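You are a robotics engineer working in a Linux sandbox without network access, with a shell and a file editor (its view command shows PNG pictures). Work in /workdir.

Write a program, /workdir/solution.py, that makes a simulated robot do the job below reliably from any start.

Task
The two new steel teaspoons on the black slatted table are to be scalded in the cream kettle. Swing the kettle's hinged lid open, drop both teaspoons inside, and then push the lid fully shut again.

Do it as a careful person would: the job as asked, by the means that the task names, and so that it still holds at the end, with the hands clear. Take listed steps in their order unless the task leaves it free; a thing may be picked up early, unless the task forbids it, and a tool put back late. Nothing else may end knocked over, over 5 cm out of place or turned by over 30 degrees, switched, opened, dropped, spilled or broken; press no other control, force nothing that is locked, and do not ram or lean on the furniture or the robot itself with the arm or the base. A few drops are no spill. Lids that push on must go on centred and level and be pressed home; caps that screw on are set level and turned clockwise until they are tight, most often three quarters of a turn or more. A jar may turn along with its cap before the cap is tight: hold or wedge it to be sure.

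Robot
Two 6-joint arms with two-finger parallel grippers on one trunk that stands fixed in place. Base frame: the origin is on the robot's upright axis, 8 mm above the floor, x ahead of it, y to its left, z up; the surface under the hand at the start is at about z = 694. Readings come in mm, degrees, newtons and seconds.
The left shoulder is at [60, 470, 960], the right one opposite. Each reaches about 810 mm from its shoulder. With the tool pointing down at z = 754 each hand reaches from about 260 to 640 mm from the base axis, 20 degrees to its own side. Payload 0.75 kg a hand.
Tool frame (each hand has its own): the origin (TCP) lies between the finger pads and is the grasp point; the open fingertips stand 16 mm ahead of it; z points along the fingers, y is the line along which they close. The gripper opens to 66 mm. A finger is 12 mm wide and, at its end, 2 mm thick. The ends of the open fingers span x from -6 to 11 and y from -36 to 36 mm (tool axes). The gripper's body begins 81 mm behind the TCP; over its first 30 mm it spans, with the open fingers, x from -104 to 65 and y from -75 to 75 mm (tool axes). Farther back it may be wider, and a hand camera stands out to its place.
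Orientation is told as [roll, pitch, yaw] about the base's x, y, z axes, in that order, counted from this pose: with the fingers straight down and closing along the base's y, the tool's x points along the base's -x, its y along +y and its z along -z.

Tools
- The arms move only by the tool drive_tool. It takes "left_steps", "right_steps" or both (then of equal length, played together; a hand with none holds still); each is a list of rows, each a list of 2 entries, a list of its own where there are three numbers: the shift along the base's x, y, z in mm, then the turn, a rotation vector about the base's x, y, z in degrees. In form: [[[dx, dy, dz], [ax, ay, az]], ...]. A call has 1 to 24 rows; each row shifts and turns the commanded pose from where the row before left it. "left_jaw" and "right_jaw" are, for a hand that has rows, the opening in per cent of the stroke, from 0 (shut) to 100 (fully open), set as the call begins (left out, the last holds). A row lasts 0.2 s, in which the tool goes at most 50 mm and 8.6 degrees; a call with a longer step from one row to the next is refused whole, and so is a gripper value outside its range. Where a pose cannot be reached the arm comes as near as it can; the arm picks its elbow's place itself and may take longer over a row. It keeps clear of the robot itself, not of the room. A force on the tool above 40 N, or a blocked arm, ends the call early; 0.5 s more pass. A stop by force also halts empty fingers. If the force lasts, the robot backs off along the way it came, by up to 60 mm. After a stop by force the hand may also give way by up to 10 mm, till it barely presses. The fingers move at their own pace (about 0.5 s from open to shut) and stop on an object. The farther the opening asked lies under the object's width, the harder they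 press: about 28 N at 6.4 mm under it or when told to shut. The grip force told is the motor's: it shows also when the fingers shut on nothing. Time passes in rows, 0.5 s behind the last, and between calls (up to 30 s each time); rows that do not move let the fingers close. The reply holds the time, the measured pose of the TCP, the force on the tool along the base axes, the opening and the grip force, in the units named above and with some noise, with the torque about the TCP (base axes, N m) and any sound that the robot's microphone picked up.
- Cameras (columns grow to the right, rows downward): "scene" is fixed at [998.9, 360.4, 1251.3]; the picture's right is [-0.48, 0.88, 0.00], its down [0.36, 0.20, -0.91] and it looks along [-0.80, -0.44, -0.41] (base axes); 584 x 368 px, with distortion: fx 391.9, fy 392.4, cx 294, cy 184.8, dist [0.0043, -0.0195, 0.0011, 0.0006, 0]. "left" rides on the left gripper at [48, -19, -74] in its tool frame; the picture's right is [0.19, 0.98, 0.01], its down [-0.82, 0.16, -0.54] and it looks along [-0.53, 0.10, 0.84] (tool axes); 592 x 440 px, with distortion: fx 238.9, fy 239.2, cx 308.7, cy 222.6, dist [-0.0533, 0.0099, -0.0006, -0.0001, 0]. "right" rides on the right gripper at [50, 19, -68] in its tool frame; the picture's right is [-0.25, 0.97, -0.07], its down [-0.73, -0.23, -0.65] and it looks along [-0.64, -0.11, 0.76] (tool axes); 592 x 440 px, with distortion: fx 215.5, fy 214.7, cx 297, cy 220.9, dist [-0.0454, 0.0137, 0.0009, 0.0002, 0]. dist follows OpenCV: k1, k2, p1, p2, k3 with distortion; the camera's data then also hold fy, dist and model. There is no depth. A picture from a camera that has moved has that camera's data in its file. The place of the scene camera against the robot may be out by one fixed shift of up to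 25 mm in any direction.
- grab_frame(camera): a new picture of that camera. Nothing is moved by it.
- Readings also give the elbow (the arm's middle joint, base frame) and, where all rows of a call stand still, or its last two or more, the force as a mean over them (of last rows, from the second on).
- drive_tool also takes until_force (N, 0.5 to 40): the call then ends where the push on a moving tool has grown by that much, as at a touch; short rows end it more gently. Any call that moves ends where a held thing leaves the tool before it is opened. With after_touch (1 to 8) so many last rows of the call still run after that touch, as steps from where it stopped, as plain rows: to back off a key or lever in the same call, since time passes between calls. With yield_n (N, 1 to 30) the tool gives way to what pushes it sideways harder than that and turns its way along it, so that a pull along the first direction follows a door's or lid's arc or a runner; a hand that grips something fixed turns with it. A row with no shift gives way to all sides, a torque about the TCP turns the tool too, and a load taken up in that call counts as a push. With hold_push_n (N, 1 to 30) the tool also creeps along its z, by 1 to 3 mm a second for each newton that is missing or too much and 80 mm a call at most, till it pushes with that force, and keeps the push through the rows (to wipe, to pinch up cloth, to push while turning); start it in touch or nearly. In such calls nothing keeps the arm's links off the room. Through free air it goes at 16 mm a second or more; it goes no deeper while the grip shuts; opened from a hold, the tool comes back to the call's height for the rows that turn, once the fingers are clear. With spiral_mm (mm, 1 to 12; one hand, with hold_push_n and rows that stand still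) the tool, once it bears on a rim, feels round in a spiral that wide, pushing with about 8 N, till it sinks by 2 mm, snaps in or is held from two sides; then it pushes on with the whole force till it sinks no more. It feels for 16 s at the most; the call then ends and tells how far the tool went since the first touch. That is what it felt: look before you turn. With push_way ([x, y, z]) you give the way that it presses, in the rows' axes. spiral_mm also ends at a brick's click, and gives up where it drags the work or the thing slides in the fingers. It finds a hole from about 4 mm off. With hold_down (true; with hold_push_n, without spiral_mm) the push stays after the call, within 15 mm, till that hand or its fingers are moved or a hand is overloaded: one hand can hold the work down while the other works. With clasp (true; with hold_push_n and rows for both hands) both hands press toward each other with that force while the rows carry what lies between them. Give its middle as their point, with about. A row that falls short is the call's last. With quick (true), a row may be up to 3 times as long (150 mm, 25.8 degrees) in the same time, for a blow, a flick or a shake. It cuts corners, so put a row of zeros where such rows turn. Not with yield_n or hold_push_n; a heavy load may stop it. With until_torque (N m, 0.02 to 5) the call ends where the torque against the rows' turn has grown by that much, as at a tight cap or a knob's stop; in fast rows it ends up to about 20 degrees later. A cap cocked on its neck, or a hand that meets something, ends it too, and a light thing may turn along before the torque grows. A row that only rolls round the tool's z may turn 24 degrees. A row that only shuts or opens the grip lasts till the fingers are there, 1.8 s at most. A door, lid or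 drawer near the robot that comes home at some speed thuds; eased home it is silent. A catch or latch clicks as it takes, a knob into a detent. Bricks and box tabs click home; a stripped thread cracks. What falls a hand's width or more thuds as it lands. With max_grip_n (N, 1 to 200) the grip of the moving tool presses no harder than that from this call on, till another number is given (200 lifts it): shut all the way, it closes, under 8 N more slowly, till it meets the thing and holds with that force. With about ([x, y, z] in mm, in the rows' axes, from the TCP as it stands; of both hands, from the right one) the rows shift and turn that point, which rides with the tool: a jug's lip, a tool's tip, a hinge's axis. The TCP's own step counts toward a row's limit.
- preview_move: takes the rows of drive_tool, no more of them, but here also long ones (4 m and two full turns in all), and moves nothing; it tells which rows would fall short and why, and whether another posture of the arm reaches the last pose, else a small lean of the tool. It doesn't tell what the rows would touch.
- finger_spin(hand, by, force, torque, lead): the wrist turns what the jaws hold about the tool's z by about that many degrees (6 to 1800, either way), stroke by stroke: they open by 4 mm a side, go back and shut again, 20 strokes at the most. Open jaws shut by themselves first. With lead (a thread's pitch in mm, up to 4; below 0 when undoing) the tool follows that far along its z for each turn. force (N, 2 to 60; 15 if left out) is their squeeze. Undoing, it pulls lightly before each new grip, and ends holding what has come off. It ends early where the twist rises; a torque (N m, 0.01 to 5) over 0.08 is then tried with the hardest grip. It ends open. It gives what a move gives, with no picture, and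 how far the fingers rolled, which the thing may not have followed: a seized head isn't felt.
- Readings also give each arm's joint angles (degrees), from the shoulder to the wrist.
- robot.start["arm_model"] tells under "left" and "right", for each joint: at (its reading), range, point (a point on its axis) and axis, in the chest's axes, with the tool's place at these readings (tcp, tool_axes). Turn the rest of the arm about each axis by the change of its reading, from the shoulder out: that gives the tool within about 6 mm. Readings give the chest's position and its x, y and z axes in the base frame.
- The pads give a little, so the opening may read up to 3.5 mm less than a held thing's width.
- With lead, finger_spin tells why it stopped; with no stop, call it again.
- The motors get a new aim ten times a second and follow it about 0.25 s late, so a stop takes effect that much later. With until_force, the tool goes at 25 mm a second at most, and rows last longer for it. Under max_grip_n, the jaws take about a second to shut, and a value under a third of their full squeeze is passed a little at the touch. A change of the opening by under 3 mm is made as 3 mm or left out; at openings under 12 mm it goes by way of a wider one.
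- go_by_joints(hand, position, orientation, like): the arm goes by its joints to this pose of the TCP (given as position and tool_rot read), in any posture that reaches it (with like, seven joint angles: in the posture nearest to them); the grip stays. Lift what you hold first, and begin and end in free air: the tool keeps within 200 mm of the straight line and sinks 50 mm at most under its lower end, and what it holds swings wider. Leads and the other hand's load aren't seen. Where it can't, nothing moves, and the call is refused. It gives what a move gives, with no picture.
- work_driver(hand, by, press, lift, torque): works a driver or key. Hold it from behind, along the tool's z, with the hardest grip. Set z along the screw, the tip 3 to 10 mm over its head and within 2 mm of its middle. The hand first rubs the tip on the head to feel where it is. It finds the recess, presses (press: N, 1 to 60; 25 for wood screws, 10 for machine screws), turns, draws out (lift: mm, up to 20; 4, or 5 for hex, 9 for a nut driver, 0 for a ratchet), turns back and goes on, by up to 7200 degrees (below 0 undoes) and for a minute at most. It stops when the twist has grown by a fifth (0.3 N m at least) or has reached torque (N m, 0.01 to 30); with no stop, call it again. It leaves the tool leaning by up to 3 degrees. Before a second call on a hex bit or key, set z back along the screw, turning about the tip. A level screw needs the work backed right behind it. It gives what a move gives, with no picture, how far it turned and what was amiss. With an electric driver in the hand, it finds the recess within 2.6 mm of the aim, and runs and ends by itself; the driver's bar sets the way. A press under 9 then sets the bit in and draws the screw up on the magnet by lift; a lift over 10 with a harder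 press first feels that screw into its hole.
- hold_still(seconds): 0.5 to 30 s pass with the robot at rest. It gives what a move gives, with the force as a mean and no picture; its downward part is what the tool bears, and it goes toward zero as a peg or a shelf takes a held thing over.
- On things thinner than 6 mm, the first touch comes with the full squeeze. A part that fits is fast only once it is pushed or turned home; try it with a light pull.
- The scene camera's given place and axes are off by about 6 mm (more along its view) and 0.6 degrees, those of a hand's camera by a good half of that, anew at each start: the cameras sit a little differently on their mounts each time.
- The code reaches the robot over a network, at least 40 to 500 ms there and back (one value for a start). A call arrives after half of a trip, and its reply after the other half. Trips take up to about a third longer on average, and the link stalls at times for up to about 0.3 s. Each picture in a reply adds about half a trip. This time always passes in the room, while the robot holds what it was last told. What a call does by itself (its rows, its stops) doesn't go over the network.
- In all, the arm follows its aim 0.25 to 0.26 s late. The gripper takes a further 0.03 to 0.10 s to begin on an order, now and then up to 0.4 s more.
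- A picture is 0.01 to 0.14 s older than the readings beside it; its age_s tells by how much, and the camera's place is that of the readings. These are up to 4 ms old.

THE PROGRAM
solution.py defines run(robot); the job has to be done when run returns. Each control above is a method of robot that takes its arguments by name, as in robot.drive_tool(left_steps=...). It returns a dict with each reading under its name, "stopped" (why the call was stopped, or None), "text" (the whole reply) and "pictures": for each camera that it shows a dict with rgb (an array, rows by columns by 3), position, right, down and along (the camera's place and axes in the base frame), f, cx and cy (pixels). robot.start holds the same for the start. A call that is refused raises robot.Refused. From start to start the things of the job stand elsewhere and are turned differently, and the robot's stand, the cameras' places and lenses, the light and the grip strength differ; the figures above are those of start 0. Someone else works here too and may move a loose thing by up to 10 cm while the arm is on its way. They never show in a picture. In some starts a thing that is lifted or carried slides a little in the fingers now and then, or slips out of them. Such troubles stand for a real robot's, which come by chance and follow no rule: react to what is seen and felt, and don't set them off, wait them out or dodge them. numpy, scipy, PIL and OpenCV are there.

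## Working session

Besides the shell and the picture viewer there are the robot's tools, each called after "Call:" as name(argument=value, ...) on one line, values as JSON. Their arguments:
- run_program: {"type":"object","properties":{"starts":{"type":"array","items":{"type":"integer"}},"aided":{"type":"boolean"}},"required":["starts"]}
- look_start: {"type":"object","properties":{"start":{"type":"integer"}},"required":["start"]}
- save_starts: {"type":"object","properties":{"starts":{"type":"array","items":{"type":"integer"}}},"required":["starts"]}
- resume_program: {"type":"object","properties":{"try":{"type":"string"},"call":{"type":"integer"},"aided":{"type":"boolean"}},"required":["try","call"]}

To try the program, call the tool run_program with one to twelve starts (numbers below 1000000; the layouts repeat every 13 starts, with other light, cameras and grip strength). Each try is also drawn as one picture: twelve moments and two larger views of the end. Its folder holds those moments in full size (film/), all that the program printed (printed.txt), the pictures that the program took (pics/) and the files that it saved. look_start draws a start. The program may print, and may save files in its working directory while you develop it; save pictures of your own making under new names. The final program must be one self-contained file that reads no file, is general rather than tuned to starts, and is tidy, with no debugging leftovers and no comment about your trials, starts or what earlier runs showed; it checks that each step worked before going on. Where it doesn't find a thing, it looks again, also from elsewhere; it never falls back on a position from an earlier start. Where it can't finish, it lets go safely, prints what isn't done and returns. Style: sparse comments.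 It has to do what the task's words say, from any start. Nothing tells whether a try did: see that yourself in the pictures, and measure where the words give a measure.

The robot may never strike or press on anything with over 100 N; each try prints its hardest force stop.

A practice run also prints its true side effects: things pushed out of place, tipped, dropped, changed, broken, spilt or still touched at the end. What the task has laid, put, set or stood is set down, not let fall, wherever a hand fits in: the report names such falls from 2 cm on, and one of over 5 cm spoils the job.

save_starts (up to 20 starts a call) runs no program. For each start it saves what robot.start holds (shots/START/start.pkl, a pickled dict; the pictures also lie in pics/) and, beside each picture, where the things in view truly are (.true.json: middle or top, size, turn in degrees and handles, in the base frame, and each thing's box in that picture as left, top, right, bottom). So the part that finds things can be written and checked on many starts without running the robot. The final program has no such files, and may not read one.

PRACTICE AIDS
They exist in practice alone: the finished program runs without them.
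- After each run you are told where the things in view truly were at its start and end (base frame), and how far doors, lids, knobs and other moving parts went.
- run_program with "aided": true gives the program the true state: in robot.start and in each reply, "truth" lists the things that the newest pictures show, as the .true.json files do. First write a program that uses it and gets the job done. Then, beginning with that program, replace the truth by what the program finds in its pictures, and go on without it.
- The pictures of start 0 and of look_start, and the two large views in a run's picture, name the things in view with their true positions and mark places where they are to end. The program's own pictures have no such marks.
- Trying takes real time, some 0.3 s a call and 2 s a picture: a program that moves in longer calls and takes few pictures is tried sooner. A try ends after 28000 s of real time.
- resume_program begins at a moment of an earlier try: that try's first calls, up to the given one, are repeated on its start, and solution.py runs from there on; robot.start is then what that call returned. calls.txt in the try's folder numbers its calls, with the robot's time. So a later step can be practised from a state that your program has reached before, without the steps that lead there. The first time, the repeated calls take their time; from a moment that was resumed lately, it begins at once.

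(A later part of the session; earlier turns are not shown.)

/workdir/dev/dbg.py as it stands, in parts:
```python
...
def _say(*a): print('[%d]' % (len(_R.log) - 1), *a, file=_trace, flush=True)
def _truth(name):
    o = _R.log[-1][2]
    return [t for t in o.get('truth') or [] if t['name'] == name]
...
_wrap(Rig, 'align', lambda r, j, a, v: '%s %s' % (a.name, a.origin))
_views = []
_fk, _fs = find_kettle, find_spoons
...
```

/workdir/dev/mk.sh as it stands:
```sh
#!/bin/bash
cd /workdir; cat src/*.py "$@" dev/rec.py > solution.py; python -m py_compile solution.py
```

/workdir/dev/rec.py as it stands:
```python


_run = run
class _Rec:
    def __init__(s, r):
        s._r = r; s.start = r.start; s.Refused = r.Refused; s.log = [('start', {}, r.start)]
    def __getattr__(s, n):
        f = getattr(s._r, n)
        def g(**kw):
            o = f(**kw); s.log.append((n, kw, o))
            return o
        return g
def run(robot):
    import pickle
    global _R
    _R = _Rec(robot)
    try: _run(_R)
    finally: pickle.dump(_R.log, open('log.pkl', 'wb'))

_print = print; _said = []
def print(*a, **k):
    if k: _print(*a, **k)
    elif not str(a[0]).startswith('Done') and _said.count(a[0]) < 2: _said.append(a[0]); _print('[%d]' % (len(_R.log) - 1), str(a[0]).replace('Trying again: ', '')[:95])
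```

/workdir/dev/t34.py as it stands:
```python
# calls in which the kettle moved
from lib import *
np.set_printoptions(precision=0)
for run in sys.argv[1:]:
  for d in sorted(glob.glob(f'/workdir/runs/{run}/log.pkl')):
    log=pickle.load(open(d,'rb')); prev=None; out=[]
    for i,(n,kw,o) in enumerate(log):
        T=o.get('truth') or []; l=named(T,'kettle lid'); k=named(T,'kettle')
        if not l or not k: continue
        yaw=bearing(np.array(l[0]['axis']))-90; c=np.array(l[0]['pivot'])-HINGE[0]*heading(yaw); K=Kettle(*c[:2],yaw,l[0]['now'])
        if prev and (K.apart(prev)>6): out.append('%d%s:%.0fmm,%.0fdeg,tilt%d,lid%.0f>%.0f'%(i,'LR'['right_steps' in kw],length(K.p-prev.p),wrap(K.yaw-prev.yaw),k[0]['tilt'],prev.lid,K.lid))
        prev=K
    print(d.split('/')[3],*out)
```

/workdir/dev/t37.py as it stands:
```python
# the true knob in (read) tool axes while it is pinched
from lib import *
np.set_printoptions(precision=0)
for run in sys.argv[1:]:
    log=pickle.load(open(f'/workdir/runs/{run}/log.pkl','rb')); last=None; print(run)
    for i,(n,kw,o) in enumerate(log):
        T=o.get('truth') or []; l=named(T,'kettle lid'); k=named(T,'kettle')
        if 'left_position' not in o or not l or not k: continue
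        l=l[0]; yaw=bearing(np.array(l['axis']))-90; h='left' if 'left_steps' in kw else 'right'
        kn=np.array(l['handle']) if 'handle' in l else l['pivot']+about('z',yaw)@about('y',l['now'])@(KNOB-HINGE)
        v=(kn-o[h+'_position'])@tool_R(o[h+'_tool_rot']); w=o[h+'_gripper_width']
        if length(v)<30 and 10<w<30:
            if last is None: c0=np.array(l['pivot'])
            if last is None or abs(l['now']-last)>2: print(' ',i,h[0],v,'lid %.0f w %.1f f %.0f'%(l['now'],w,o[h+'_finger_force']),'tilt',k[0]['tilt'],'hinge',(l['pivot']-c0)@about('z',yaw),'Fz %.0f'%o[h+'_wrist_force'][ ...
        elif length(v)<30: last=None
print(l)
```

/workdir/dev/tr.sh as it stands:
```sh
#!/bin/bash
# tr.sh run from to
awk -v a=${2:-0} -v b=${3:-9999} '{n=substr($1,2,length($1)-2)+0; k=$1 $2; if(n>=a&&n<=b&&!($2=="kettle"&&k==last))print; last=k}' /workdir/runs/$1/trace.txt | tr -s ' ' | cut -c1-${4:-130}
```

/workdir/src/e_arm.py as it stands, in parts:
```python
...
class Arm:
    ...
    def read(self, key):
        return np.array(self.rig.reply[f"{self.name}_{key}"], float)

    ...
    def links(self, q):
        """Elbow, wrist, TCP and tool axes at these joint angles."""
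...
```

```bash
cd /workdir/dev; python - <<'E'
s=open('dbg.py').read()
s=s.replace("_views = []","""_drive = Arm.drive
def _d(a, path, pace):
    _drive(a, path, pace)
    if pace == 5: _say('    drive', a.name, 'off', (a.p - a.links(path[-1])[2]) @ a.rig.kettle.R, 'dq', a.q - path[-1], 'lid', [t['now'] for t in _truth('kettle lid')], [t['tilt'] for t in _truth('kettle')])
Arm.drive = _d
_views = []""",1)
open('dbg.py','w').write(s)
E
./mk.sh dev/dbg.py; python t37.py 019_start14 019_start24 | head -40 | cut -c1-100
```

```text
019_start14
  58 l [ 5. -0.  3.] lid 0 w 22.7 f 30 tilt 0 hinge [0. 0. 0.] Fz 1
  64 l [ 5. -1.  2.] lid 7 w 22.6 f 31 tilt 0 hinge [ 1. -9.  0.] Fz -6
  66 l [ 6. -2.  3.] lid 23 w 23.1 f 10 tilt 1 hinge [-0. -4.  1.] Fz -3
  71 l [ 5. -3.  3.] lid 46 w 23.0 f 10 tilt 1 hinge [-2. -1.  0.] Fz 1
  72 l [ 6. -2.  4.] lid 67 w 23.0 f 9 tilt 1 hinge [-3. -2.  0.] Fz 6
  73 l [ 7. -1.  3.] lid 82 w 23.1 f 8 tilt 1 hinge [3. 1. 0.] Fz 9
  166 l [ 5. -1.  1.] lid -0 w 22.3 f 30 tilt 0 hinge [0. 0. 0.] Fz 1
  173 l [ 6. -1. -1.] lid 8 w 21.0 f 31 tilt 1 hinge [-1. -7.  1.] Fz -7
  175 l [ 7. -2. -3.] lid 27 w 20.9 f 9 tilt 1 hinge [-1. -0.  2.] Fz -1
  182 l [ 7. -2. -2.] lid 48 w 20.6 f 8 tilt 0 hinge [-4.  0.  0.] Fz 2
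  183 l [ 8. -1. -3.] lid 69 w 20.6 f 8 tilt 0 hinge [-4.  0.  0.] Fz 5
  184 l [5. 1. 1.] lid 82 w 20.8 f 9 tilt 4 hinge [8. 2. 0.] Fz 9
  212 l [ 4. -3.  2.] lid 3 w 22.6 f 31 tilt 0 hinge [0. 0. 0.] Fz 1
  216 l [ 4. -3.  2.] lid 6 w 22.6 f 32 tilt 0 hinge [-0. -3.  0.] Fz -6
  219 l [ 5. -4.  1.] lid 28 w 22.9 f 9 tilt 1 hinge [-1.  1.  1.] Fz -0
  225 l [ 6. -3.  1.] lid 48 w 22.8 f 9 tilt 0 hinge [-3.  1.  0.] Fz 3
  226 l [ 8. -2.  1.] lid 65 w 22.7 f 8 tilt 0 hinge [-3.  0.  0.] Fz 5
  227 l [ 8. -1.  0.] lid 82 w 22.3 f 8 tilt 1 hinge [1. 1. 0.] Fz 7
  318 l [ 6. -1.  4.] lid -0 w 22.7 f 31 tilt 0 hinge [0. 0. 0.] Fz 0
  325 l [ 7. -2.  4.] lid 7 w 22.6 f 31 tilt 1 hinge [-1. -8.  2.] Fz -10
  327 l [ 7. -2.  3.] lid 20 w 23.2 f 10 tilt 0 hinge [-1. -3.  1.] Fz -1
  333 l [ 6. -2.  4.] lid 44 w 23.2 f 10 tilt 0 hinge [-2. -2.  0.] Fz -0
  334 l [ 7. -2.  4.] lid 65 w 23.2 f 10 tilt 0 hinge [-2. -2.  0.] Fz 4
  335 l [6. 0. 5.] lid 82 w 23.3 f 10 tilt 1 hinge [ 3. -1.  0.] Fz 7
  397 l [-3. -0.  3.] lid 82 w 22.6 f 31 tilt 0 hinge [0. 0. 0.] Fz -0
  399 l [-3.  1.  3.] lid 52 w 22.9 f 10 tilt 0 hinge [1. 0. 0.] Fz 0
  400 l [-1.  1.  3.] lid 23 w 22.9 f 9 tilt 1 hinge [2. 4. 0.] Fz 0
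  401 l [-1. -1.  1.] lid 5 w 22.8 f 8 tilt 0 hinge [-2.  6.  0.] Fz 4
019_start24
  63 r [ 5. -0.  1.] lid 0 w 21.0 f 33 tilt 0 hinge [0. 0. 0.] Fz -0
  69 r [ 5. -0. -0.] lid 2 w 21.0 f 33 tilt 1 hinge [-2.  2.  2.] Fz -9
  73 r [ 5.  0. -1.] lid 5 w 21.4 f 8 tilt 2 hinge [-5.  4.  3.] Fz -9
  74 r [4. 3. 0.] lid 20 w 21.4 f 8 tilt 0 hinge [-1. -0.  0.] Fz -2
  80 r [ 3.  5. -1.] lid 45 w 21.4 f 8 tilt 0 hinge [-1.  0.  0.] Fz -6
  81 r [ 1.  6. -1.] lid 68 w 21.4 f 7 tilt 0 hinge [-3. -0.  0.] Fz 2
  82 r [2. 6. 2.] lid 82 w 21.4 f 8 tilt 2 hinge [6. 1. 0.] Fz 11
  145 r [ 2. -5.  2.] lid 81 w 22.7 f 33 tilt 0 hinge [0. 0. 0.] Fz 1
  147 r [ 1. -2.  3.] lid 52 w 23.4 f 8 tilt 0 hinge [ 1. -1.  0.] Fz -0
  148 r [ 1. -0.  5.] lid 16 w 22.6 f 6 tilt 2 hinge [ 5. -6.  1.] Fz 0
```

Call:
run_program(starts=[14,17,19,20], aided=true)

```text
start 14: the program ran to its end; ended at 433 s after 206 calls; force stops 0; side effects: none; picture: runs/020_start14/film.png
truly, at the start (base frame, mm): kettle lid middle [367.0, -168.0, 902.0], turned to -0.0 degrees (shut 0.0, open 82.0); teaspoon middle [359.0, 71.0, 710.0], turned -68.0 degrees; kettle middle [391.0, -154.0, 801.0], turned 32.0 degrees; teaspoon middle [365.0, 280.0, 710.0], turned -1.0 degrees; kettle switch middle [462.0, -223.0, 725.0], turned to -0.0 degrees (shut 0.0, open 14.0)
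truly, at the end (base frame, mm): kettle lid middle [427.0, -241.0, 902.0], turned to -0.0 degrees (shut 0.0, open 82.0); kettle middle [452.0, -229.0, 801.0], turned 27.0 degrees; teaspoon middle [428.0, -237.0, 728.0], turned -37.0 degrees; paper cup middle [494.0, -580.0, 759.0], turned -51.0 degrees
truly, parts that move: kettle lid turns from 0 (shut) to 82 (open) degrees: -0 at the start, -0 to 82 on the way, -0 at the end; kettle switch turns from 0 (shut) to 14 (open) degrees: -0 at the start, -0 to -0 on the way, 0 at the end
[42] the kettle has moved

start 17: the program ran to its end; ended at 539 s after 238 calls; force stops 0; side effects: none; picture: runs/020_start17/film.png
truly, at the start (base frame, mm): kettle lid middle [496.0, -257.0, 895.0], turned to -0.0 degrees (shut 0.0, open 82.0); teaspoon middle [365.0, 91.0, 703.0], turned -18.0 degrees; kettle middle [493.0, -229.0, 794.0], turned 97.0 degrees; teaspoon middle [452.0, 241.0, 703.0], turned 119.0 degrees; kettle switch middle [586.0, -193.0, 718.0], turned to -0.0 degrees (shut 0.0, open 14.0)
truly, at the end (base frame, mm): kettle lid middle [405.0, -198.0, 895.0], turned to -0.0 degrees (shut 0.0, open 82.0); kettle middle [400.0, -170.0, 794.0], turned 103.0 degrees; paper cup middle [391.0, -663.0, 752.0], turned -108.0 degrees
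truly, parts that move: kettle lid turns from 0 (shut) to 82 (open) degrees: -0 at the start, -0 to 82 on the way, -0 at the end; kettle switch turns from 0 (shut) to 14 (open) degrees: -0 at the start, -0 to -0 on the way, 0 at the end
[44] the kettle has moved
[70] the fingers missed the knob

start 19: the program ran to its end; ended at 339 s after 174 calls; force stops 0; side effects: none; picture: runs/020_start19/film.png
truly, at the start (base frame, mm): kettle lid middle [437.0, -203.0, 891.0], turned to -0.0 degrees (shut 0.0, open 82.0); teaspoon middle [435.0, -49.0, 699.0], turned -26.0 degrees; kettle middle [465.0, -210.0, 790.0], turned -13.0 degrees; teaspoon middle [437.0, 118.0, 699.0], turned -42.0 degrees; kettle switch middle [465.0, -310.0, 714.0], turned to -0.0 degrees (shut 0.0, open 14.0)
truly, at the end (base frame, mm): kettle lid middle [438.0, -200.0, 891.0], turned to -0.0 degrees (shut 0.0, open 82.0); teaspoon middle [446.0, -179.0, 764.0], turned -132.0 degrees; kettle middle [465.0, -207.0, 790.0], turned -13.0 degrees; teaspoon middle [433.0, -202.0, 713.0], turned 115.0 degrees
truly, parts that move: kettle lid turns from 0 (shut) to 82 (open) degrees: -0 at the start, -0 to 81.9 on the way, -0 at the end; kettle switch turns from 0 (shut) to 14 (open) degrees: -0 at the start, -0 to -0 on the way, 0 at the end

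start 20: the program ran to its end; ended at 379 s after 196 calls; force stops 1, the hardest at 40 N; side effects: none; picture: runs/020_start20/film.png
truly, at the start (base frame, mm): kettle lid middle [401.0, -64.0, 908.0], turned to -0.0 degrees (shut 0.0, open 82.0); teaspoon middle [297.0, 100.0, 717.0], turned -11.0 degrees; kettle middle [375.0, -54.0, 808.0], turned 160.0 degrees; teaspoon middle [419.0, 200.0, 717.0], turned -106.0 degrees; kettle switch middle [385.0, 45.0, 732.0], turned to -0.0 degrees (shut 0.0, open 14.0)
truly, at the end (base frame, mm): kettle lid middle [394.0, -65.0, 908.0], turned to -0.0 degrees (shut 0.0, open 82.0); teaspoon middle [388.0, -67.0, 732.0], turned 86.0 degrees; kettle middle [367.0, -56.0, 808.0], turned 163.0 degrees; paper cup middle [379.0, -671.0, 766.0], turned -67.0 degrees
truly, parts that move: kettle lid turns from 0 (shut) to 82 (open) degrees: -0 at the start, -0 to 82 on the way, -0 at the end; kettle switch turns from 0 (shut) to 14 (open) degrees: -0 at the start, -0 to -0 on the way, 0 at the end
[101] the fingers missed the teaspoon
[140] stopped in row 1 (left hand): the force on the tool passed its limit at 40 N (the readings are
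```

```bash
cd /workdir/dev; python t34.py '020*'; ./tr.sh 020_start17 0 72 125 | grep -v -e spoons -e stand_back; for s in 14 17 19 20; do echo $s; grep -h drive ../runs/020_start$s/trace.txt | tr -s ' ' | sed 's/drive//; s/dq \[[^]]*\]//' | paste -sd' '; done
```

```text
020_start14 40R:97mm,-3deg,tilt0,lid-0>-0 57R:10mm,-60deg,tilt0,lid-0>-0 102R:9mm,3deg,tilt2,lid66>82 103R:9mm,2deg,tilt0,lid82>82 198R:10mm,52deg,tilt0,lid-0>-0
020_start17 42R:95mm,3deg,tilt0,lid-0>-0 95L:117mm,-42deg,tilt4,lid-0>-0 96L:12mm,1deg,tilt0,lid-0>-0 233R:91mm,48deg,tilt1,lid-0>-0
020_start19
020_start20
[6] learn left [ 0.2 -0.1 -0.1 -0.4 -0.9 0.5] [ 0. -0. 0.] [ 0. 0. 696.9] res [ 0. 0. -0.] 0.0
[8] learn left [-0.1 -0. -0.3 -0.2 -1.2 0.2] [-0.1 0.2 0. ] [ 0. 0. 696.8] res [-0. 0.1 -0. ] -0.4
[10] learn left [ 0. 0. -0.2 -0.2 -1.3 0.4] [-0.1 0.1 0. ] [ 0. 0. 695.8] res [-0.1 0. 0. ] -0.0
[15] learn right [-0.2 -0.1 -0.1 5.1 -1. -0.8] [-0.1 0. -0. ] [ 0. 0. 696.6] res [-0. 0. 0.] -0.0
[17] learn right [-1.2 0.1 -0.4 5. 0. -1.3] [-0.2 0.1 -0. ] [ 0. 0. 696.1] res [-0. -0. 0.] -0.8
[19] learn right [-1.4 0. -0.4 5. 0.1 -1.4] [-0.2 0.1 -0. ] [ 0. 0. 696.6] res [0.1 0. 0. ] 0.6
[22] kettle scene (0.10 [ 482. -255.2 -78. -2.2] 0.00) err [-14.9 3.6] -175.5 true lid -0.0
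[24] learn right [-1.5 0.1 -0.4 5.1 0.2 -1.5] [-0.1 0.1 -0. ] [ 0. 0. 696.7] res [ 0. -0. 0.1] 0.6
[24] kettle right (0.20 [ 495. -251.2 98.8 2.5] 0.00) err [-1.9 7.6] 1.3 true lid -0.0
[25] kettle scene (0.10 [ 479.5 -261.5 93.2 -0.8] 0.00) err [-17.4 -2.6] -4.2 true lid -0.0
[29] learn left [-0.2 -0.1 -0.2 -0.4 -1.3 0.1] [-0.1 0.2 0. ] [ 0. 0. 696.4] res [ 0.4 -0.4 -0.1] -0.7
[29] kettle left (0.16 [ 496.2 -260.2 96.2 4. ] 0.00) err [-0.6 -1.4] -1.2 true lid -0.0
[29] align left [ 1.2 -9. 696.4]
[33] learn right [-1.5 0.1 -0.5 5.1 0.2 -1.5] [-0.2 0. -0. ] [ 0. 0. 696.6] res [-0.3 -0.1 0. ] 0.9
[33] kettle right (0.18 [ 498. -256. 95.8 2.2] 0.00) err [1.1 2.9] -1.7 true lid -0.0
[33] align right [ 3. -4.8 696.6]
[37] learn left [-0.1 -0.1 -0.3 -0.3 -1.3 0.2] [-0.1 0.2 0. ] [ 1.2 -9. 697.1] res [0.1 0.2 0.1] 1.1
[37] survey ([455.1 247.4 117.2] [369.6 97.8 -18.8])
[37] > open_lid 
[39] kettle scene (0.09 [ 495.2 -251. 93.5 -0.5] 0.00) err [-1.6 7.9] -4.0 true lid -0.0
[41] learn right [-1.5 0.2 -0.5 5.1 0.3 -1.4] [-0.2 -0. -0. ] [ 3. -4.8 696.7] res [-0.2 -0.1 -0.1] 1.2
[41] kettle right (0.22 [ 494.8 -252. 96. 2.8] 0.00) err [-2.1 6.9] -1.5 true lid -0.0
[41] > slide_kettle K[ 463.8 -200.6 -24. 0. ]
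[44] kettle scene (-0.10 [ 486.5 -249.2 95. 0.5] 0.00) err [ 68.6 -42.8] -5.4 true lid -0.0
[47] > open_lid 
[48] kettle scene (0.15 [ 421.2 -201. -74.8 -1.2] 0.00) err [3.3 5.4] -175.2 true lid -0.0
[51] kettle scene (0.14 [ 421. -200.5 -76.2 -1. ] 0.00) err [3.1 5.9] -176.7 true lid -0.0
[52] learn left [-0.3 0.1 -0.4 -0.4 -1.2 -0. ] [-0.1 0.1 -0. ] [ 1.2 -9. 696.8] res [-0.2 -0.2 0.2] 2.4
[52] kettle left (0.04 [ 420. -208. -77.8 -0.5] 0.00) err [ 2.1 -1.6] -178.2 true lid -0.0
[52] align left [ 1.1 -10.4 696.8]
[53] settle left off [-0.6 -1.1 -1.4] F [-12.7 13.9 4. ] w 0.0
[54] kettle scene (0.12 [ 420.5 -201. -76.2 -1.2] 0.00) err [2.6 5.4] -176.7 true lid -0.0
[55] learn left [-0.4 0.2 -0.5 -0.4 -1.1 -0.1] [-0.1 0. -0. ] [ 1.1 -10.4 696.7] res [-0.1 -0.1 0.2] 0.8
[55] kettle left (0.05 [ 418.5 -206.5 -76.8 -1. ] 0.00) err [ 0.6 -0.1] -177.2 true lid -0.0
[55] align left [ 0.5 -11.9 696.7]
[57] settle left off [-0.1 -0.4 -0.5] F [-13.4 17.3 4. ] w 0.0
[61] press left True F [-8.1 8.4 18.4] strained -12 tip [ 397.7 -142.8 193.1]
[61] > reach_knob right [-15. -10. 0.]
[64] kettle scene (0.09 [ 422. -201.2 -77.5 -1.2] 0.00) err [4.1 5.2] -177.9 true lid -0.0
[65] learn right [-1.5 0.2 -0.5 5.1 0.2 -1.4] [-0.2 -0. -0. ] [ 3. -4.8 696.6] res [-0.1 -0. -0.1] -0.4
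[65] kettle right (0.03 [ 415.8 -197.5 -74.2 0. ] 0.00) err [-2.2 8.9] -174.7 true lid -0.0
[65] align right [ 3. -4.8 696.6]
[66] settle right off [-2.8 0.8 -0.5] F [1.9 2.1 6.5] w 45.1
[67] kettle scene (0.09 [ 422.2 -201. -78.2 -1. ] 0.00) err [4.3 5.4] -178.7 true lid -0.0
[68] learn right [-1.5 0.2 -0.5 5.2 0.2 -1.4] [-0.2 -0. -0. ] [ 3. -4.8 696.6] res [-0.1 -0. -0. ] -0.2
[68] kettle right (0.02 [ 416. -197. -76. 0.2] 0.00) err [-1.9 9.4] -176.4 true lid -0.0
[68] align right [ 3. -4.8 696.6]
[69] settle right off [-0.6 -0.1 -0.5] F [3. 1.7 6.5] w 45.1
14
[57]  right off [-0.6 -0.8 -6.8]  lid [-0.0] [0] [94]  right off [2.5 3.4 5.9]  lid [22.9] [1] [100]  right off [-1.1 1.1 3.2]  lid [43.3] [0] [101]  right off [-0.5 1.7 3.1]  lid [66.0] [0] [102]  right off [ 1.9 -1.8 3.6]  lid [82.0] [2] [171]  right off [-2.7 -0.4 1.1]  lid [51.5] [0] [172]  right off [-2.8 0.1 -1.4]  lid [22.3] [0] [173]  right off [ 0.1 -0.2 1.1]  lid [2.6] [0] [198]  right off [ 0.4 0.6 -4.6]  lid [-0.0] [0]
17
[95]  left off [ 2.2 1.8 -4. ]  lid [-0.0] [4] [130]  left off [-4.3 -0.2 3.4]  lid [17.6] [1] [135]  left off [0.6 0.2 5.4]  lid [43.4] [0] [136]  left off [-3.3 0.8 2.9]  lid [61.8] [0] [137]  left off [-1.1 0.8 3.1]  lid [82.0] [1] [202]  left off [ 1.2 -1. 1. ]  lid [55.9] [0] [203]  left off [-0. -0.7 -0.4]  lid [26.6] [0] [204]  left off [-0.3 -0.6 4. ]  lid [7.6] [0] [233]  right off [ 1.3 2.9 -2.8]  lid [-0.0] [1]
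19
[74]  right off [3.8 2.1 4.1]  lid [18.0] [0] [80]  right off [-1.4 1.8 0.7]  lid [35.6] [0] [81]  right off [-1.9 1.7 1.8]  lid [57.5] [0] [82]  right off [0.2 1.1 2.7]  lid [80.6] [0] [153]  right off [ 1.1 -0.7 2.2]  lid [55.6] [0] [154]  right off [-0.4 -0.8 1.8]  lid [27.4] [0] [155]  right off [-1.4 -1.2 3.4]  lid [6.7] [0]
20
[76]  left off [0.2 3. 6.3]  lid [22.6] [0] [81]  left off [-0.5 -1.4 2.9]  lid [38.6] [1] [82]  left off [ 2.1 -0.5 5.1]  lid [62.6] [1] [83]  left off [ 2.6 -3.1 6.1]  lid [82.0] [1] [181]  right off [-0.1 -1.1 4.8]  lid [52.5] [0] [182]  right off [-2.9 -0.9 5.3]  lid [28.3] [0] [183]  right off [-4.2 -0.6 6.7]  lid [6.3] [0]
```

```bash
cd /workdir && wc -l src/*.py && cat src/a_geom.py src/b_view.py src/c_kettle.py
```

```text
   99 src/a_geom.py
  189 src/b_view.py
  132 src/c_kettle.py
  111 src/d_spoon.py
  229 src/e_arm.py
  227 src/f_plan.py
  224 src/g_rig.py
  307 src/h_job.py
 1518 total
"""Open the kettle's lid, drop both teaspoons inside and push the lid shut.

Lengths are mm, angles degrees. Things are placed by x and y of the base frame
and by their height above the table top.
"""
from itertools import product

import cv2
import numpy as np
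from scipy.optimize import least_squares
from scipy.spatial import cKDTree
from scipy.spatial.transform import Rotation

UP = np.array([0.0, 0.0, 1.0])
STILL = [[0.0, 0.0, 0.0], [0.0, 0.0, 0.0]]


class Trouble(Exception):
    pass


# Geometry

def unit(v):
    v = np.asarray(v, float)
    return v / np.linalg.norm(v, axis=-1, keepdims=True)


def length(v):
    return np.linalg.norm(v, axis=-1)


def turn(vector):
    return Rotation.from_rotvec(vector, degrees=True).as_matrix()


def about(axis, angle):
    """Turns about x, y or z by any array of angles."""
    cross = np.cross(np.eye(3), np.eye(3)["xyz".index(axis)])
    a = np.radians(angle)[..., None, None]
    return np.eye(3) + np.sin(a) * cross + (1 - np.cos(a)) * (cross @ cross)


def inverse(R):
    return np.swapaxes(R, -1, -2)


def turn_of(matrix):
    return Rotation.from_matrix(matrix).as_rotvec(degrees=True)


def heading(angle):
    a = np.radians(angle)
    return np.stack([np.cos(a), np.sin(a), 0 * a], -1)


def bearing(v):
    return np.degrees(np.arctan2(v[..., 1], v[..., 0]))


def wrap(angle):
    return (angle + 180) % 360 - 180


def pointing(yaw, lean=0.0, side=0.0):
    """Tool axes with the camera facing yaw and the fingers leaning that way from straight down."""
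    return about("z", yaw) @ about("x", side) @ about("y", 180 - lean)


def from_segment(points, a, b):
    along = np.subtract(b, a)
    share = np.clip((points - a) @ along / (along @ along), 0, 1)
    return length(points - a - share[..., None] * along)


def grid(*axes):
    return np.stack(np.meshgrid(*axes, indexing="ij"), -1).reshape(-1, len(axes)).astype(float)


def span(half, step):
    n = int(round(half / step))
    return np.arange(-n, n + 1) * float(step)


def segments(lines):
    return np.vstack([line[:-1] for line in lines]), np.vstack([line[1:] for line in lines])


def placed(points, places):
    """A thing's points for each row of x, y, yaw and, optionally, height."""
    places = np.atleast_2d(places)
    origins = np.column_stack([places[:, :2], places[:, 3:4].sum(1)])
    return origins[:, None] + np.atleast_2d(points) @ about("z", -places[:, 2])


def best_first(scored):
    return sorted(scored, key=lambda item: -item[0])


def climb(score, x, step, halvings=4):
    """Maximise a score that takes a batch of parameter rows."""
    moves = grid(*[[0, -1, 1]] * len(x)) * step
    for _ in range(40):
        scores = score(x + moves)
        best = scores.argmax()
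        x = x + moves[best]
        if best == 0:
            moves, halvings = moves / 2, halvings - 1
            if not halvings:
                break
    return x, float(scores[best])


def in_batches(score, rows):
    return np.concatenate([score(rows[i:i + 2000]) for i in range(0, len(rows), 2000)])


# Cameras

SLAT_PITCH, SLAT_GAP = 57.0, 7.0
# Outline of a finger as its hand's camera sees it: tool axes, y from the inner face.
FINGER = np.array([[13.3, 12.9, -9.6], [8.4, 1.2, 15.9], [8.4, 0.2, 15.9], [-1.4, 0.0, 15.3], [-19.9, 5.2, -34.6]])


def sample(image, uv):
    return cv2.remap(image, uv.astype(np.float32), None, cv2.INTER_LINEAR)


def blurred(image, sigma):
    return cv2.GaussianBlur(image, (0, 0), sigma)


def edge_field(image, clear):
    """Edge directions as doubled angles, with faint and strong edges weighted alike."""
    smooth = blurred(image, 0.8)
    gx, gy = cv2.Scharr(smooth, -1, 1, 0) / 32, cv2.Scharr(smooth, -1, 0, 1) / 32
    energy = gx * gx + gy * gy
    peak = cv2.dilate(energy, cv2.getStructuringElement(cv2.MORPH_ELLIPSE, (5, 5)))
    weight = clear / (peak + 4 * np.median(energy[clear > 0]) + 2e-5)
    return np.dstack([gx * gx - gy * gy, 2 * gx * gy]) * weight[..., None]


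class View:
    def __init__(self, picture):
        self.rgb = np.asarray(picture["rgb"], np.float32)
        self.log = np.log(self.rgb.mean(2) + 15)
        self.p = np.array(picture["position"], float)
        axes = np.column_stack([picture["right"], picture["down"], picture["along"]])
        self.R = Rotation.from_matrix(axes).as_matrix()
        self.K = np.array([[picture["f"], 0, picture["cx"]],
                           [0, picture.get("fy", picture["f"]), picture["cy"]], [0, 0, 1.0]])
        self.dist = np.array(picture.get("dist", np.zeros(5)), float)
        self.clear = np.zeros(self.log.shape, np.float32)
        self.clear[2:-2, 2:-2] = 1
        self.fields = {}
        rows, cols = self.log.shape
        corners = self.rays([[0, 0], [cols, 0], [0, rows], [cols, rows]]) @ self.R
        self.widest = np.max(1 / corners[:, 2] ** 2 - 1)

    def project(self, points):
        q = (points - self.p) @ self.R
        depth = np.maximum(q[..., 2], 1.0)
        x, y = q[..., 0] / depth, q[..., 1] / depth
        k1, k2, p1, p2, k3 = self.dist
        r2 = x * x + y * y
        inside = np.minimum(r2, min(self.widest, 4.5))
        gain = 1 + inside * (k1 + inside * (k2 + inside * k3))
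        fade = inside / (r2 + 1e-12)
        u = x * gain + fade * (2 * p1 * x * y + p2 * (r2 + 2 * x * x))
        v = y * gain + fade * (2 * p2 * x * y + p1 * (r2 + 2 * y * y))
        return np.stack([self.K[0, 0] * u + self.K[0, 2], self.K[1, 1] * v + self.K[1, 2]], -1)

    def rays(self, uv):
        uv = np.asarray(uv, float).reshape(-1, 1, 2)
        flat = cv2.undistortPointsIter(uv, self.K, self.dist, None, None, (3, 30, 1e-6)).reshape(-1, 2)
        return unit(np.column_stack([flat, np.ones(len(flat))]) @ self.R.T)

    def edges(self, blur):
        if blur not in self.fields:
            self.fields[blur] = blurred(np.dstack([edge_field(self.log, self.clear), self.clear]), blur)
        return self.fields[blur]

    def blur_for(self, size, point):
        """The blur in pixels that spans size mm at that point."""
        return float(np.clip(np.round(2 * size * self.K[0, 0] / max((point - self.p) @ self.R[:, 2], 50)) / 2, 1, 6))

    def support(self, starts, ends, blur, chance=0.0):
        """How much better than chance each short line in space lies along an edge of the picture; 0 where it is hidden."""
        a, b = self.project(starts), self.project(ends)
        du, dv = np.moveaxis(b - a, -1, 0)
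        field = sample(self.edges(blur), (a + b) / 2)
        along = (field[..., 0] * (dv * dv - du * du) - 2 * field[..., 1] * du * dv) / (du * du + dv * dv + 1e-9)
        return along - chance * field[..., 2]

    def in_tool(self, p, R):
        self.p, self.R = (self.p - p) @ R, R.T @ self.R
        return self

    def find_mount(self, opening):
        """How well the fingers' outline fits, and the place in tool axes from which it looks so."""
        lines = [np.linspace(FINGER[i], FINGER[i + 1], n)[1:-1] + [0, opening / 2, 0]
                 for i, n in ((0, 23), (2, 13), (3, 33))]
        starts, ends = segments(lines + [line * [1, -1, 1] for line in lines])

        def score(shifts, blur=0.6):
            return self.support(starts + shifts[:, None], ends + shifts[:, None], blur).mean(1)

        shifts = grid(span(12, 1.5), span(12, 1.5), span(17.5, 2.5)) @ self.R.T
        rough = in_batches(lambda rows: score(rows, 2.5), shifts)
        merit, shift = best_first(climb(score, shifts[i], 0.5)[::-1] for i in np.argsort(-rough)[:8])[0]
        return merit, self.p - shift

    def hide_fingers(self, opening):
        rows, cols = self.log.shape
        outline = np.vstack([[24, 45, -34], FINGER + [1, -1, 1], [-28, 6, -58]]) + [0, opening / 2, 0]
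        for side in (1, -1):
            uv = self.project(outline * [1, side, 1])
            far = cols / 2 + side * cols
            uv = np.vstack([uv, [uv[-1, 0], 2 * rows], [far, 2 * rows], [far, uv[0, 1]]])
            cv2.fillPoly(self.clear, [np.round(uv).astype(np.int32)], 0)
        self.fields.clear()

    def hide_balls(self, middles, radii, nearer_than):
        depths = (middles - self.p) @ self.R[:, 2]
        for uv, radius, depth in zip(self.project(middles), radii, depths):
            if radius < depth < (nearer_than - self.p) @ self.R[:, 2]:
                cv2.circle(self.clear, (int(uv[0]), int(uv[1])), int(self.K[0, 0] * radius / depth) + 2, 0, -1)
        self.fields.clear()

    def sees(self, points):
        """Whether points are in the picture and not behind the fingers."""
        return sample(self.clear, self.project(points)) > 0.99

    def slat_edges(self):
        """End rays and pixel lengths of the straight edges along the slats, and their common direction."""
        image = np.clip((self.log - np.log(15)) * 105, 0, 255).astype(np.uint8)
        found = cv2.createLineSegmentDetector(cv2.LSD_REFINE_STD, 0.8, 0.6, 1.5).detect(image)[0]
        if found is None:
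            return None
        found = found.reshape(-1, 2, 2)
        a, b = self.rays(found[:, 0]), self.rays(found[:, 1])
        size = length(found[:, 0] - found[:, 1])
        keep = (size > 9) & (np.maximum(a[:, 2], b[:, 2]) < -0.12) & (sample(self.clear, found.mean(1)[None])[0] > 0.5)
        a, b, size = a[keep], b[keep], size[keep]

        def misfit(directions):
            normals = unit(np.cross(a + b, directions[:, None]))
            return (normals * a).sum(2) / length(a - b) * size

        def votes(angles):
            off = misfit(heading(angles[:, 0]) + np.radians(angles[:, 1:]) * UP) / (0.3 + 0.006 * size)
            return (np.minimum(size, 80) * np.exp(-off ** 2)).sum(1)

        angles = grid(span(25, 0.5), span(10, 0.5))
        (yaw, rise), _ = climb(votes, angles[in_batches(votes, angles).argmax()], 0.25, 3)
        along = unit(heading(yaw) + np.radians(rise) * UP)
        keep = np.abs(misfit(along[None])[0]) < 0.6 + 0.004 * size
        return (a[keep], b[keep], size[keep], along) if keep.sum() >= 12 else None

    def fit_slats(self, height, doubt):
        """The table's axes and the camera's height, from the evenly spaced slats."""
        found = self.slat_edges()
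        if found is None:
            return None
        a, b, size, along = found
        across = unit(np.cross(UP, along))
        axes = np.column_stack([along, across, np.cross(along, across)])
        fan = np.arctan2((a + b) @ axes[:, 1], -(a + b) @ axes[:, 2])
        weight = size * (np.abs(fan) < 1.2)
        tries = grid(span(9, 0.25), height + span(doubt, 0.5))
        offsets = tries[:, 1:] * np.tan(fan - np.radians(tries[:, :1]))
        rhythm = (weight * np.exp(2j * np.pi * offsets / SLAT_PITCH)).sum(1) / (weight.sum() + 1e-9)
        best = (np.abs(rhythm) - 0.02 * ((tries[:, 1] - height) / doubt) ** 2 - 0.0003 * tries[:, 0] ** 2).argmax()
        if abs(rhythm[best]) < 0.5:
            return None
        axes = axes @ turn([tries[best, 0], 0, 0])
        rays, weight = np.vstack([a, b]) @ axes, np.sqrt(np.tile(np.minimum(weight, 80), 2) / 20)

        def residuals(v):
            r = rays @ turn(v[:3])
            off = (v[3] * r[:, 1] / -r[:, 2] - v[4] + SLAT_PITCH / 2) % SLAT_PITCH - SLAT_PITCH / 2
            pixel = v[3] * np.hypot(r[:, 1], r[:, 2]) / r[:, 2] ** 2 / self.K[0, 0]
            error = (np.abs(off) - np.hypot(SLAT_GAP / 2, v[5] * pixel)) / np.hypot(0.6 * pixel, 0.4)
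            return np.r_[weight * np.sign(error) * np.sqrt(np.log1p(error ** 2)), 3 * (v[5] - 1)]

        phase = np.angle(rhythm[best]) / (2 * np.pi) * SLAT_PITCH
        v = least_squares(residuals, [0, 0, 0, tries[best, 1], phase, 1], x_scale=[0.2, 0.2, 0.2, 1, 1, 0.3], max_nfev=40).x
        return axes @ turn(v[:3]), v[3]


# The kettle, in its own axes: x from its middle toward the handle

HINGE = np.array([60.4, 0.0, 199.0])
KNOB = np.array([-14.1, 0.0, 222.0])
RIM = 197.0
CHANCE = 0.12
LID_AJAR, LID_OPEN = 18.0, 82.0
# The angles at which the lid can rest.
LID_DOWN, LID_UP = (0.0,), (LID_OPEN, 79.0, 76.0)


class Kettle:
    def __init__(self, x, y, yaw, lid=0.0):
        self.p, self.yaw, self.lid = np.array([x, y, 0.0]), yaw, lid
        self.R, self.open = about("z", yaw), bool(lid > 60)

    def apart(self, other):
        """How far it stands from another place, a turn counting as at its wall."""
        return max(length(self.p - other.p), 1.4 * abs(wrap(self.yaw - other.yaw)))

    def with_lid(self, angle):
        return Kettle(*self.p[:2], self.yaw, angle)

    def toward(self, other, share):
        return Kettle(*(self.p + share * (other.p - self.p))[:2], self.yaw + share * wrap(other.yaw - self.yaw), self.lid)

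    def lid_axes(self, angle):
        return self.R @ about("y", angle)

    def on_lid(self, point, angle):
        return self.p + self.R @ HINGE + self.lid_axes(angle) @ (point - HINGE)

    def from_body(self, points):
        q = (points - self.p) @ self.R
        radius, z = length(q[..., :2]), q[..., 2]
        wall = from_segment(np.stack([radius, z], -1), [78, 0], [55, RIM - 3]) - 4
        switch = heading(-62.0)
        return np.minimum.reduce([
            np.where((radius < 70) & (z < 80), -1, wall),
            from_segment(q, [-60, 0, 180], [-70, 0, 184]) - 15,
            from_segment(q, [66, 0, 178], [112, 0, 174]) - 13,
            from_segment(q, [118, 0, 170], [125, 0, 45]) - 14,
            from_segment(q, 80 * switch + 22 * UP, 108 * switch + 22 * UP) - 18])

    def from_lid(self, points, angle):
        q = ((points - self.p) @ self.R - HINGE) @ about("y", angle) + HINGE
        beside = np.maximum(np.maximum(length(q[..., :2]) - 53, -40 - q[..., 0]), 0)
        return np.minimum(np.hypot(beside, q[..., 2] - 203) - 7, length(q - KNOB) - 11)

    def distance(self, points):
        return np.minimum(self.from_body(points), self.from_lid(points, self.lid))

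    def hide_in(self, view):
        circle = heading(np.arange(0, 360, 15))
        parts = [np.vstack([84 * circle, 64 * circle + 203 * UP, [-88, 0, RIM]]) @ self.R.T + self.p,
                 np.array([self.on_lid(point, self.lid) for point in [*(62 * circle + 200 * UP), KNOB]])]
        for part in parts:
            uv = view.project(part[(part - view.p) @ view.R[:, 2] > 20])
            if len(uv) > 2:
                cv2.fillConvexPoly(view.clear, cv2.convexHull(uv.astype(np.int32)), 0)
        view.fields.clear()


def top_outline(lid):
    """The spout, the hinge and the lid with its knob at that angle, and the mouth where the lid is off it."""
    def ring(radius, angles, middle):
        return heading(angles) * np.reshape(radius, (-1, 1)) + middle

    a = np.linspace(-38, 38, 25)
    outer, inner = np.exp(-(a / 14.6) ** 2), np.exp(-(a / 16.7) ** 2)
    fixed = [ring(57.3 + 26.4 * outer, 180 + a, np.outer(199 - 5.4 * outer, UP)), ring(56.9 + 19.7 * inner, 180 + a, RIM * UP),
             np.linspace([58.1, -13, 198], [58.1, 13, 198], 6)]
    if lid > 20:
        fixed.append(ring(57.3, np.linspace(-138, 138, 50), RIM * UP))
    moving = [ring(58.4, np.linspace(-138, 138, 50), [-1.4, 0, 199.8]), ring(10.3, np.linspace(0, 360, 25), KNOB + 2 * UP),
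              np.linspace([-44.3, -33, 200.4], [-44.3, 33, 200.4], 14)]
    return segments(fixed + [(line - HINGE) @ about("y", -lid) + HINGE for line in moving])


def body_support(view, places, blur):
    to_camera = view.p[:2] - places[:, :2]
    slope = (58.5 - 78.8) / 180
    half = np.degrees(np.arccos(np.clip((78.8 + slope * view.p[2]) / length(to_camera).mean(), -1, 0.99)))
    arc = heading(np.linspace(-half, half, 18))
    foot, top = 78.8 * arc + 17.3 * UP, 58.5 * arc + RIM * UP
    facing = np.column_stack([places[:, :2], bearing(to_camera), places[:, 3]])
    lines = segments([foot, top, np.linspace(foot[0], top[0], 15), np.linspace(foot[-1], top[-1], 15)])
    return view.support(*(placed(points, facing) for points in lines), blur, CHANCE) * min(1, half / 70) ** 2


def handle_support(view, places, blur):
    lines = segments([np.linspace([66, 0, 178.7], [102, 0, 178.7], 8), np.linspace([120.6, 0, 150], [124.5, 0, 75], 9)])
    starts, ends = (placed(points, places) for points in lines)
    sight = view.p - starts
    beside = 9.6 * unit(np.cross(ends - starts, sight))
    to_axis = places[:, None, :2] - starts[..., :2]
    share = np.clip((to_axis * sight[..., :2]).sum(-1) / length(sight[..., :2]) ** 2, 0, 1)[..., None]
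    hidden = (length(share * sight[..., :2] - to_axis) < 65) & ((starts + 0.5 * share * sight)[..., 2] < RIM)
    return np.hstack([~hidden * view.support(starts + side, ends + side, blur, CHANCE) for side in (beside, -beside)])


def kettle_score(view, places, lid, blur):
    top = view.support(*(placed(points, places) for points in top_outline(lid)), blur, CHANCE)
    return np.hstack([top, body_support(view, places, blur), handle_support(view, places, blur)]).sum(1) / 230


def find_kettle(view, middle, reach, yaws, lid_states, trust=0.0):
    """The best fit of the kettle's outline: its score, its x, y, yaw and height, and the lid's angle."""
    def surprise(rows):
        return ((rows - [*middle[:2], np.mean(yaws), 0]) / [80, 80, 50, 70]) ** 2 @ [trust, trust, trust, 1 + 4 * trust]

    def refined(place, lid, blur, step):
        place, score = climb(lambda rows: kettle_score(view, rows, lid, blur) - surprise(rows), place, step, 3)
        return score, place, lid

    wide = view.blur_for(3.0, [*middle[:2], RIM])
    spots = grid(middle[0] + span(reach[0], 4), middle[1] + span(reach[1], 4), [0], [0])
    rim = segments([57.5 * heading(np.linspace(0, 360, 61)) + 199 * UP])
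    roundness = in_batches(lambda rows: body_support(view, rows, wide).sum(1)
                           + view.support(*(placed(points, rows) for points in rim), wide).sum(1), spots)
    tries = (spots[np.argsort(-roundness)[:80], None] + grid([0], [0], yaws, [0])).reshape(-1, 4)
    fits = []
    for lids in lid_states:
        places = tries[np.argsort(-in_batches(lambda rows: kettle_score(view, rows, lids[0], wide), tries))]
        for _ in range(5):
            fits += [refined(refined(places[0], lid, wide, 2.0)[1], lid, 0.6, 1.0) for lid in lids]
            places = places[np.maximum(length(places[:, :2] - places[0, :2]), np.abs(wrap(places[:, 2] - places[0, 2]))) > 12]
            if not len(places):
                break
    return best_first(fits)[0]
```

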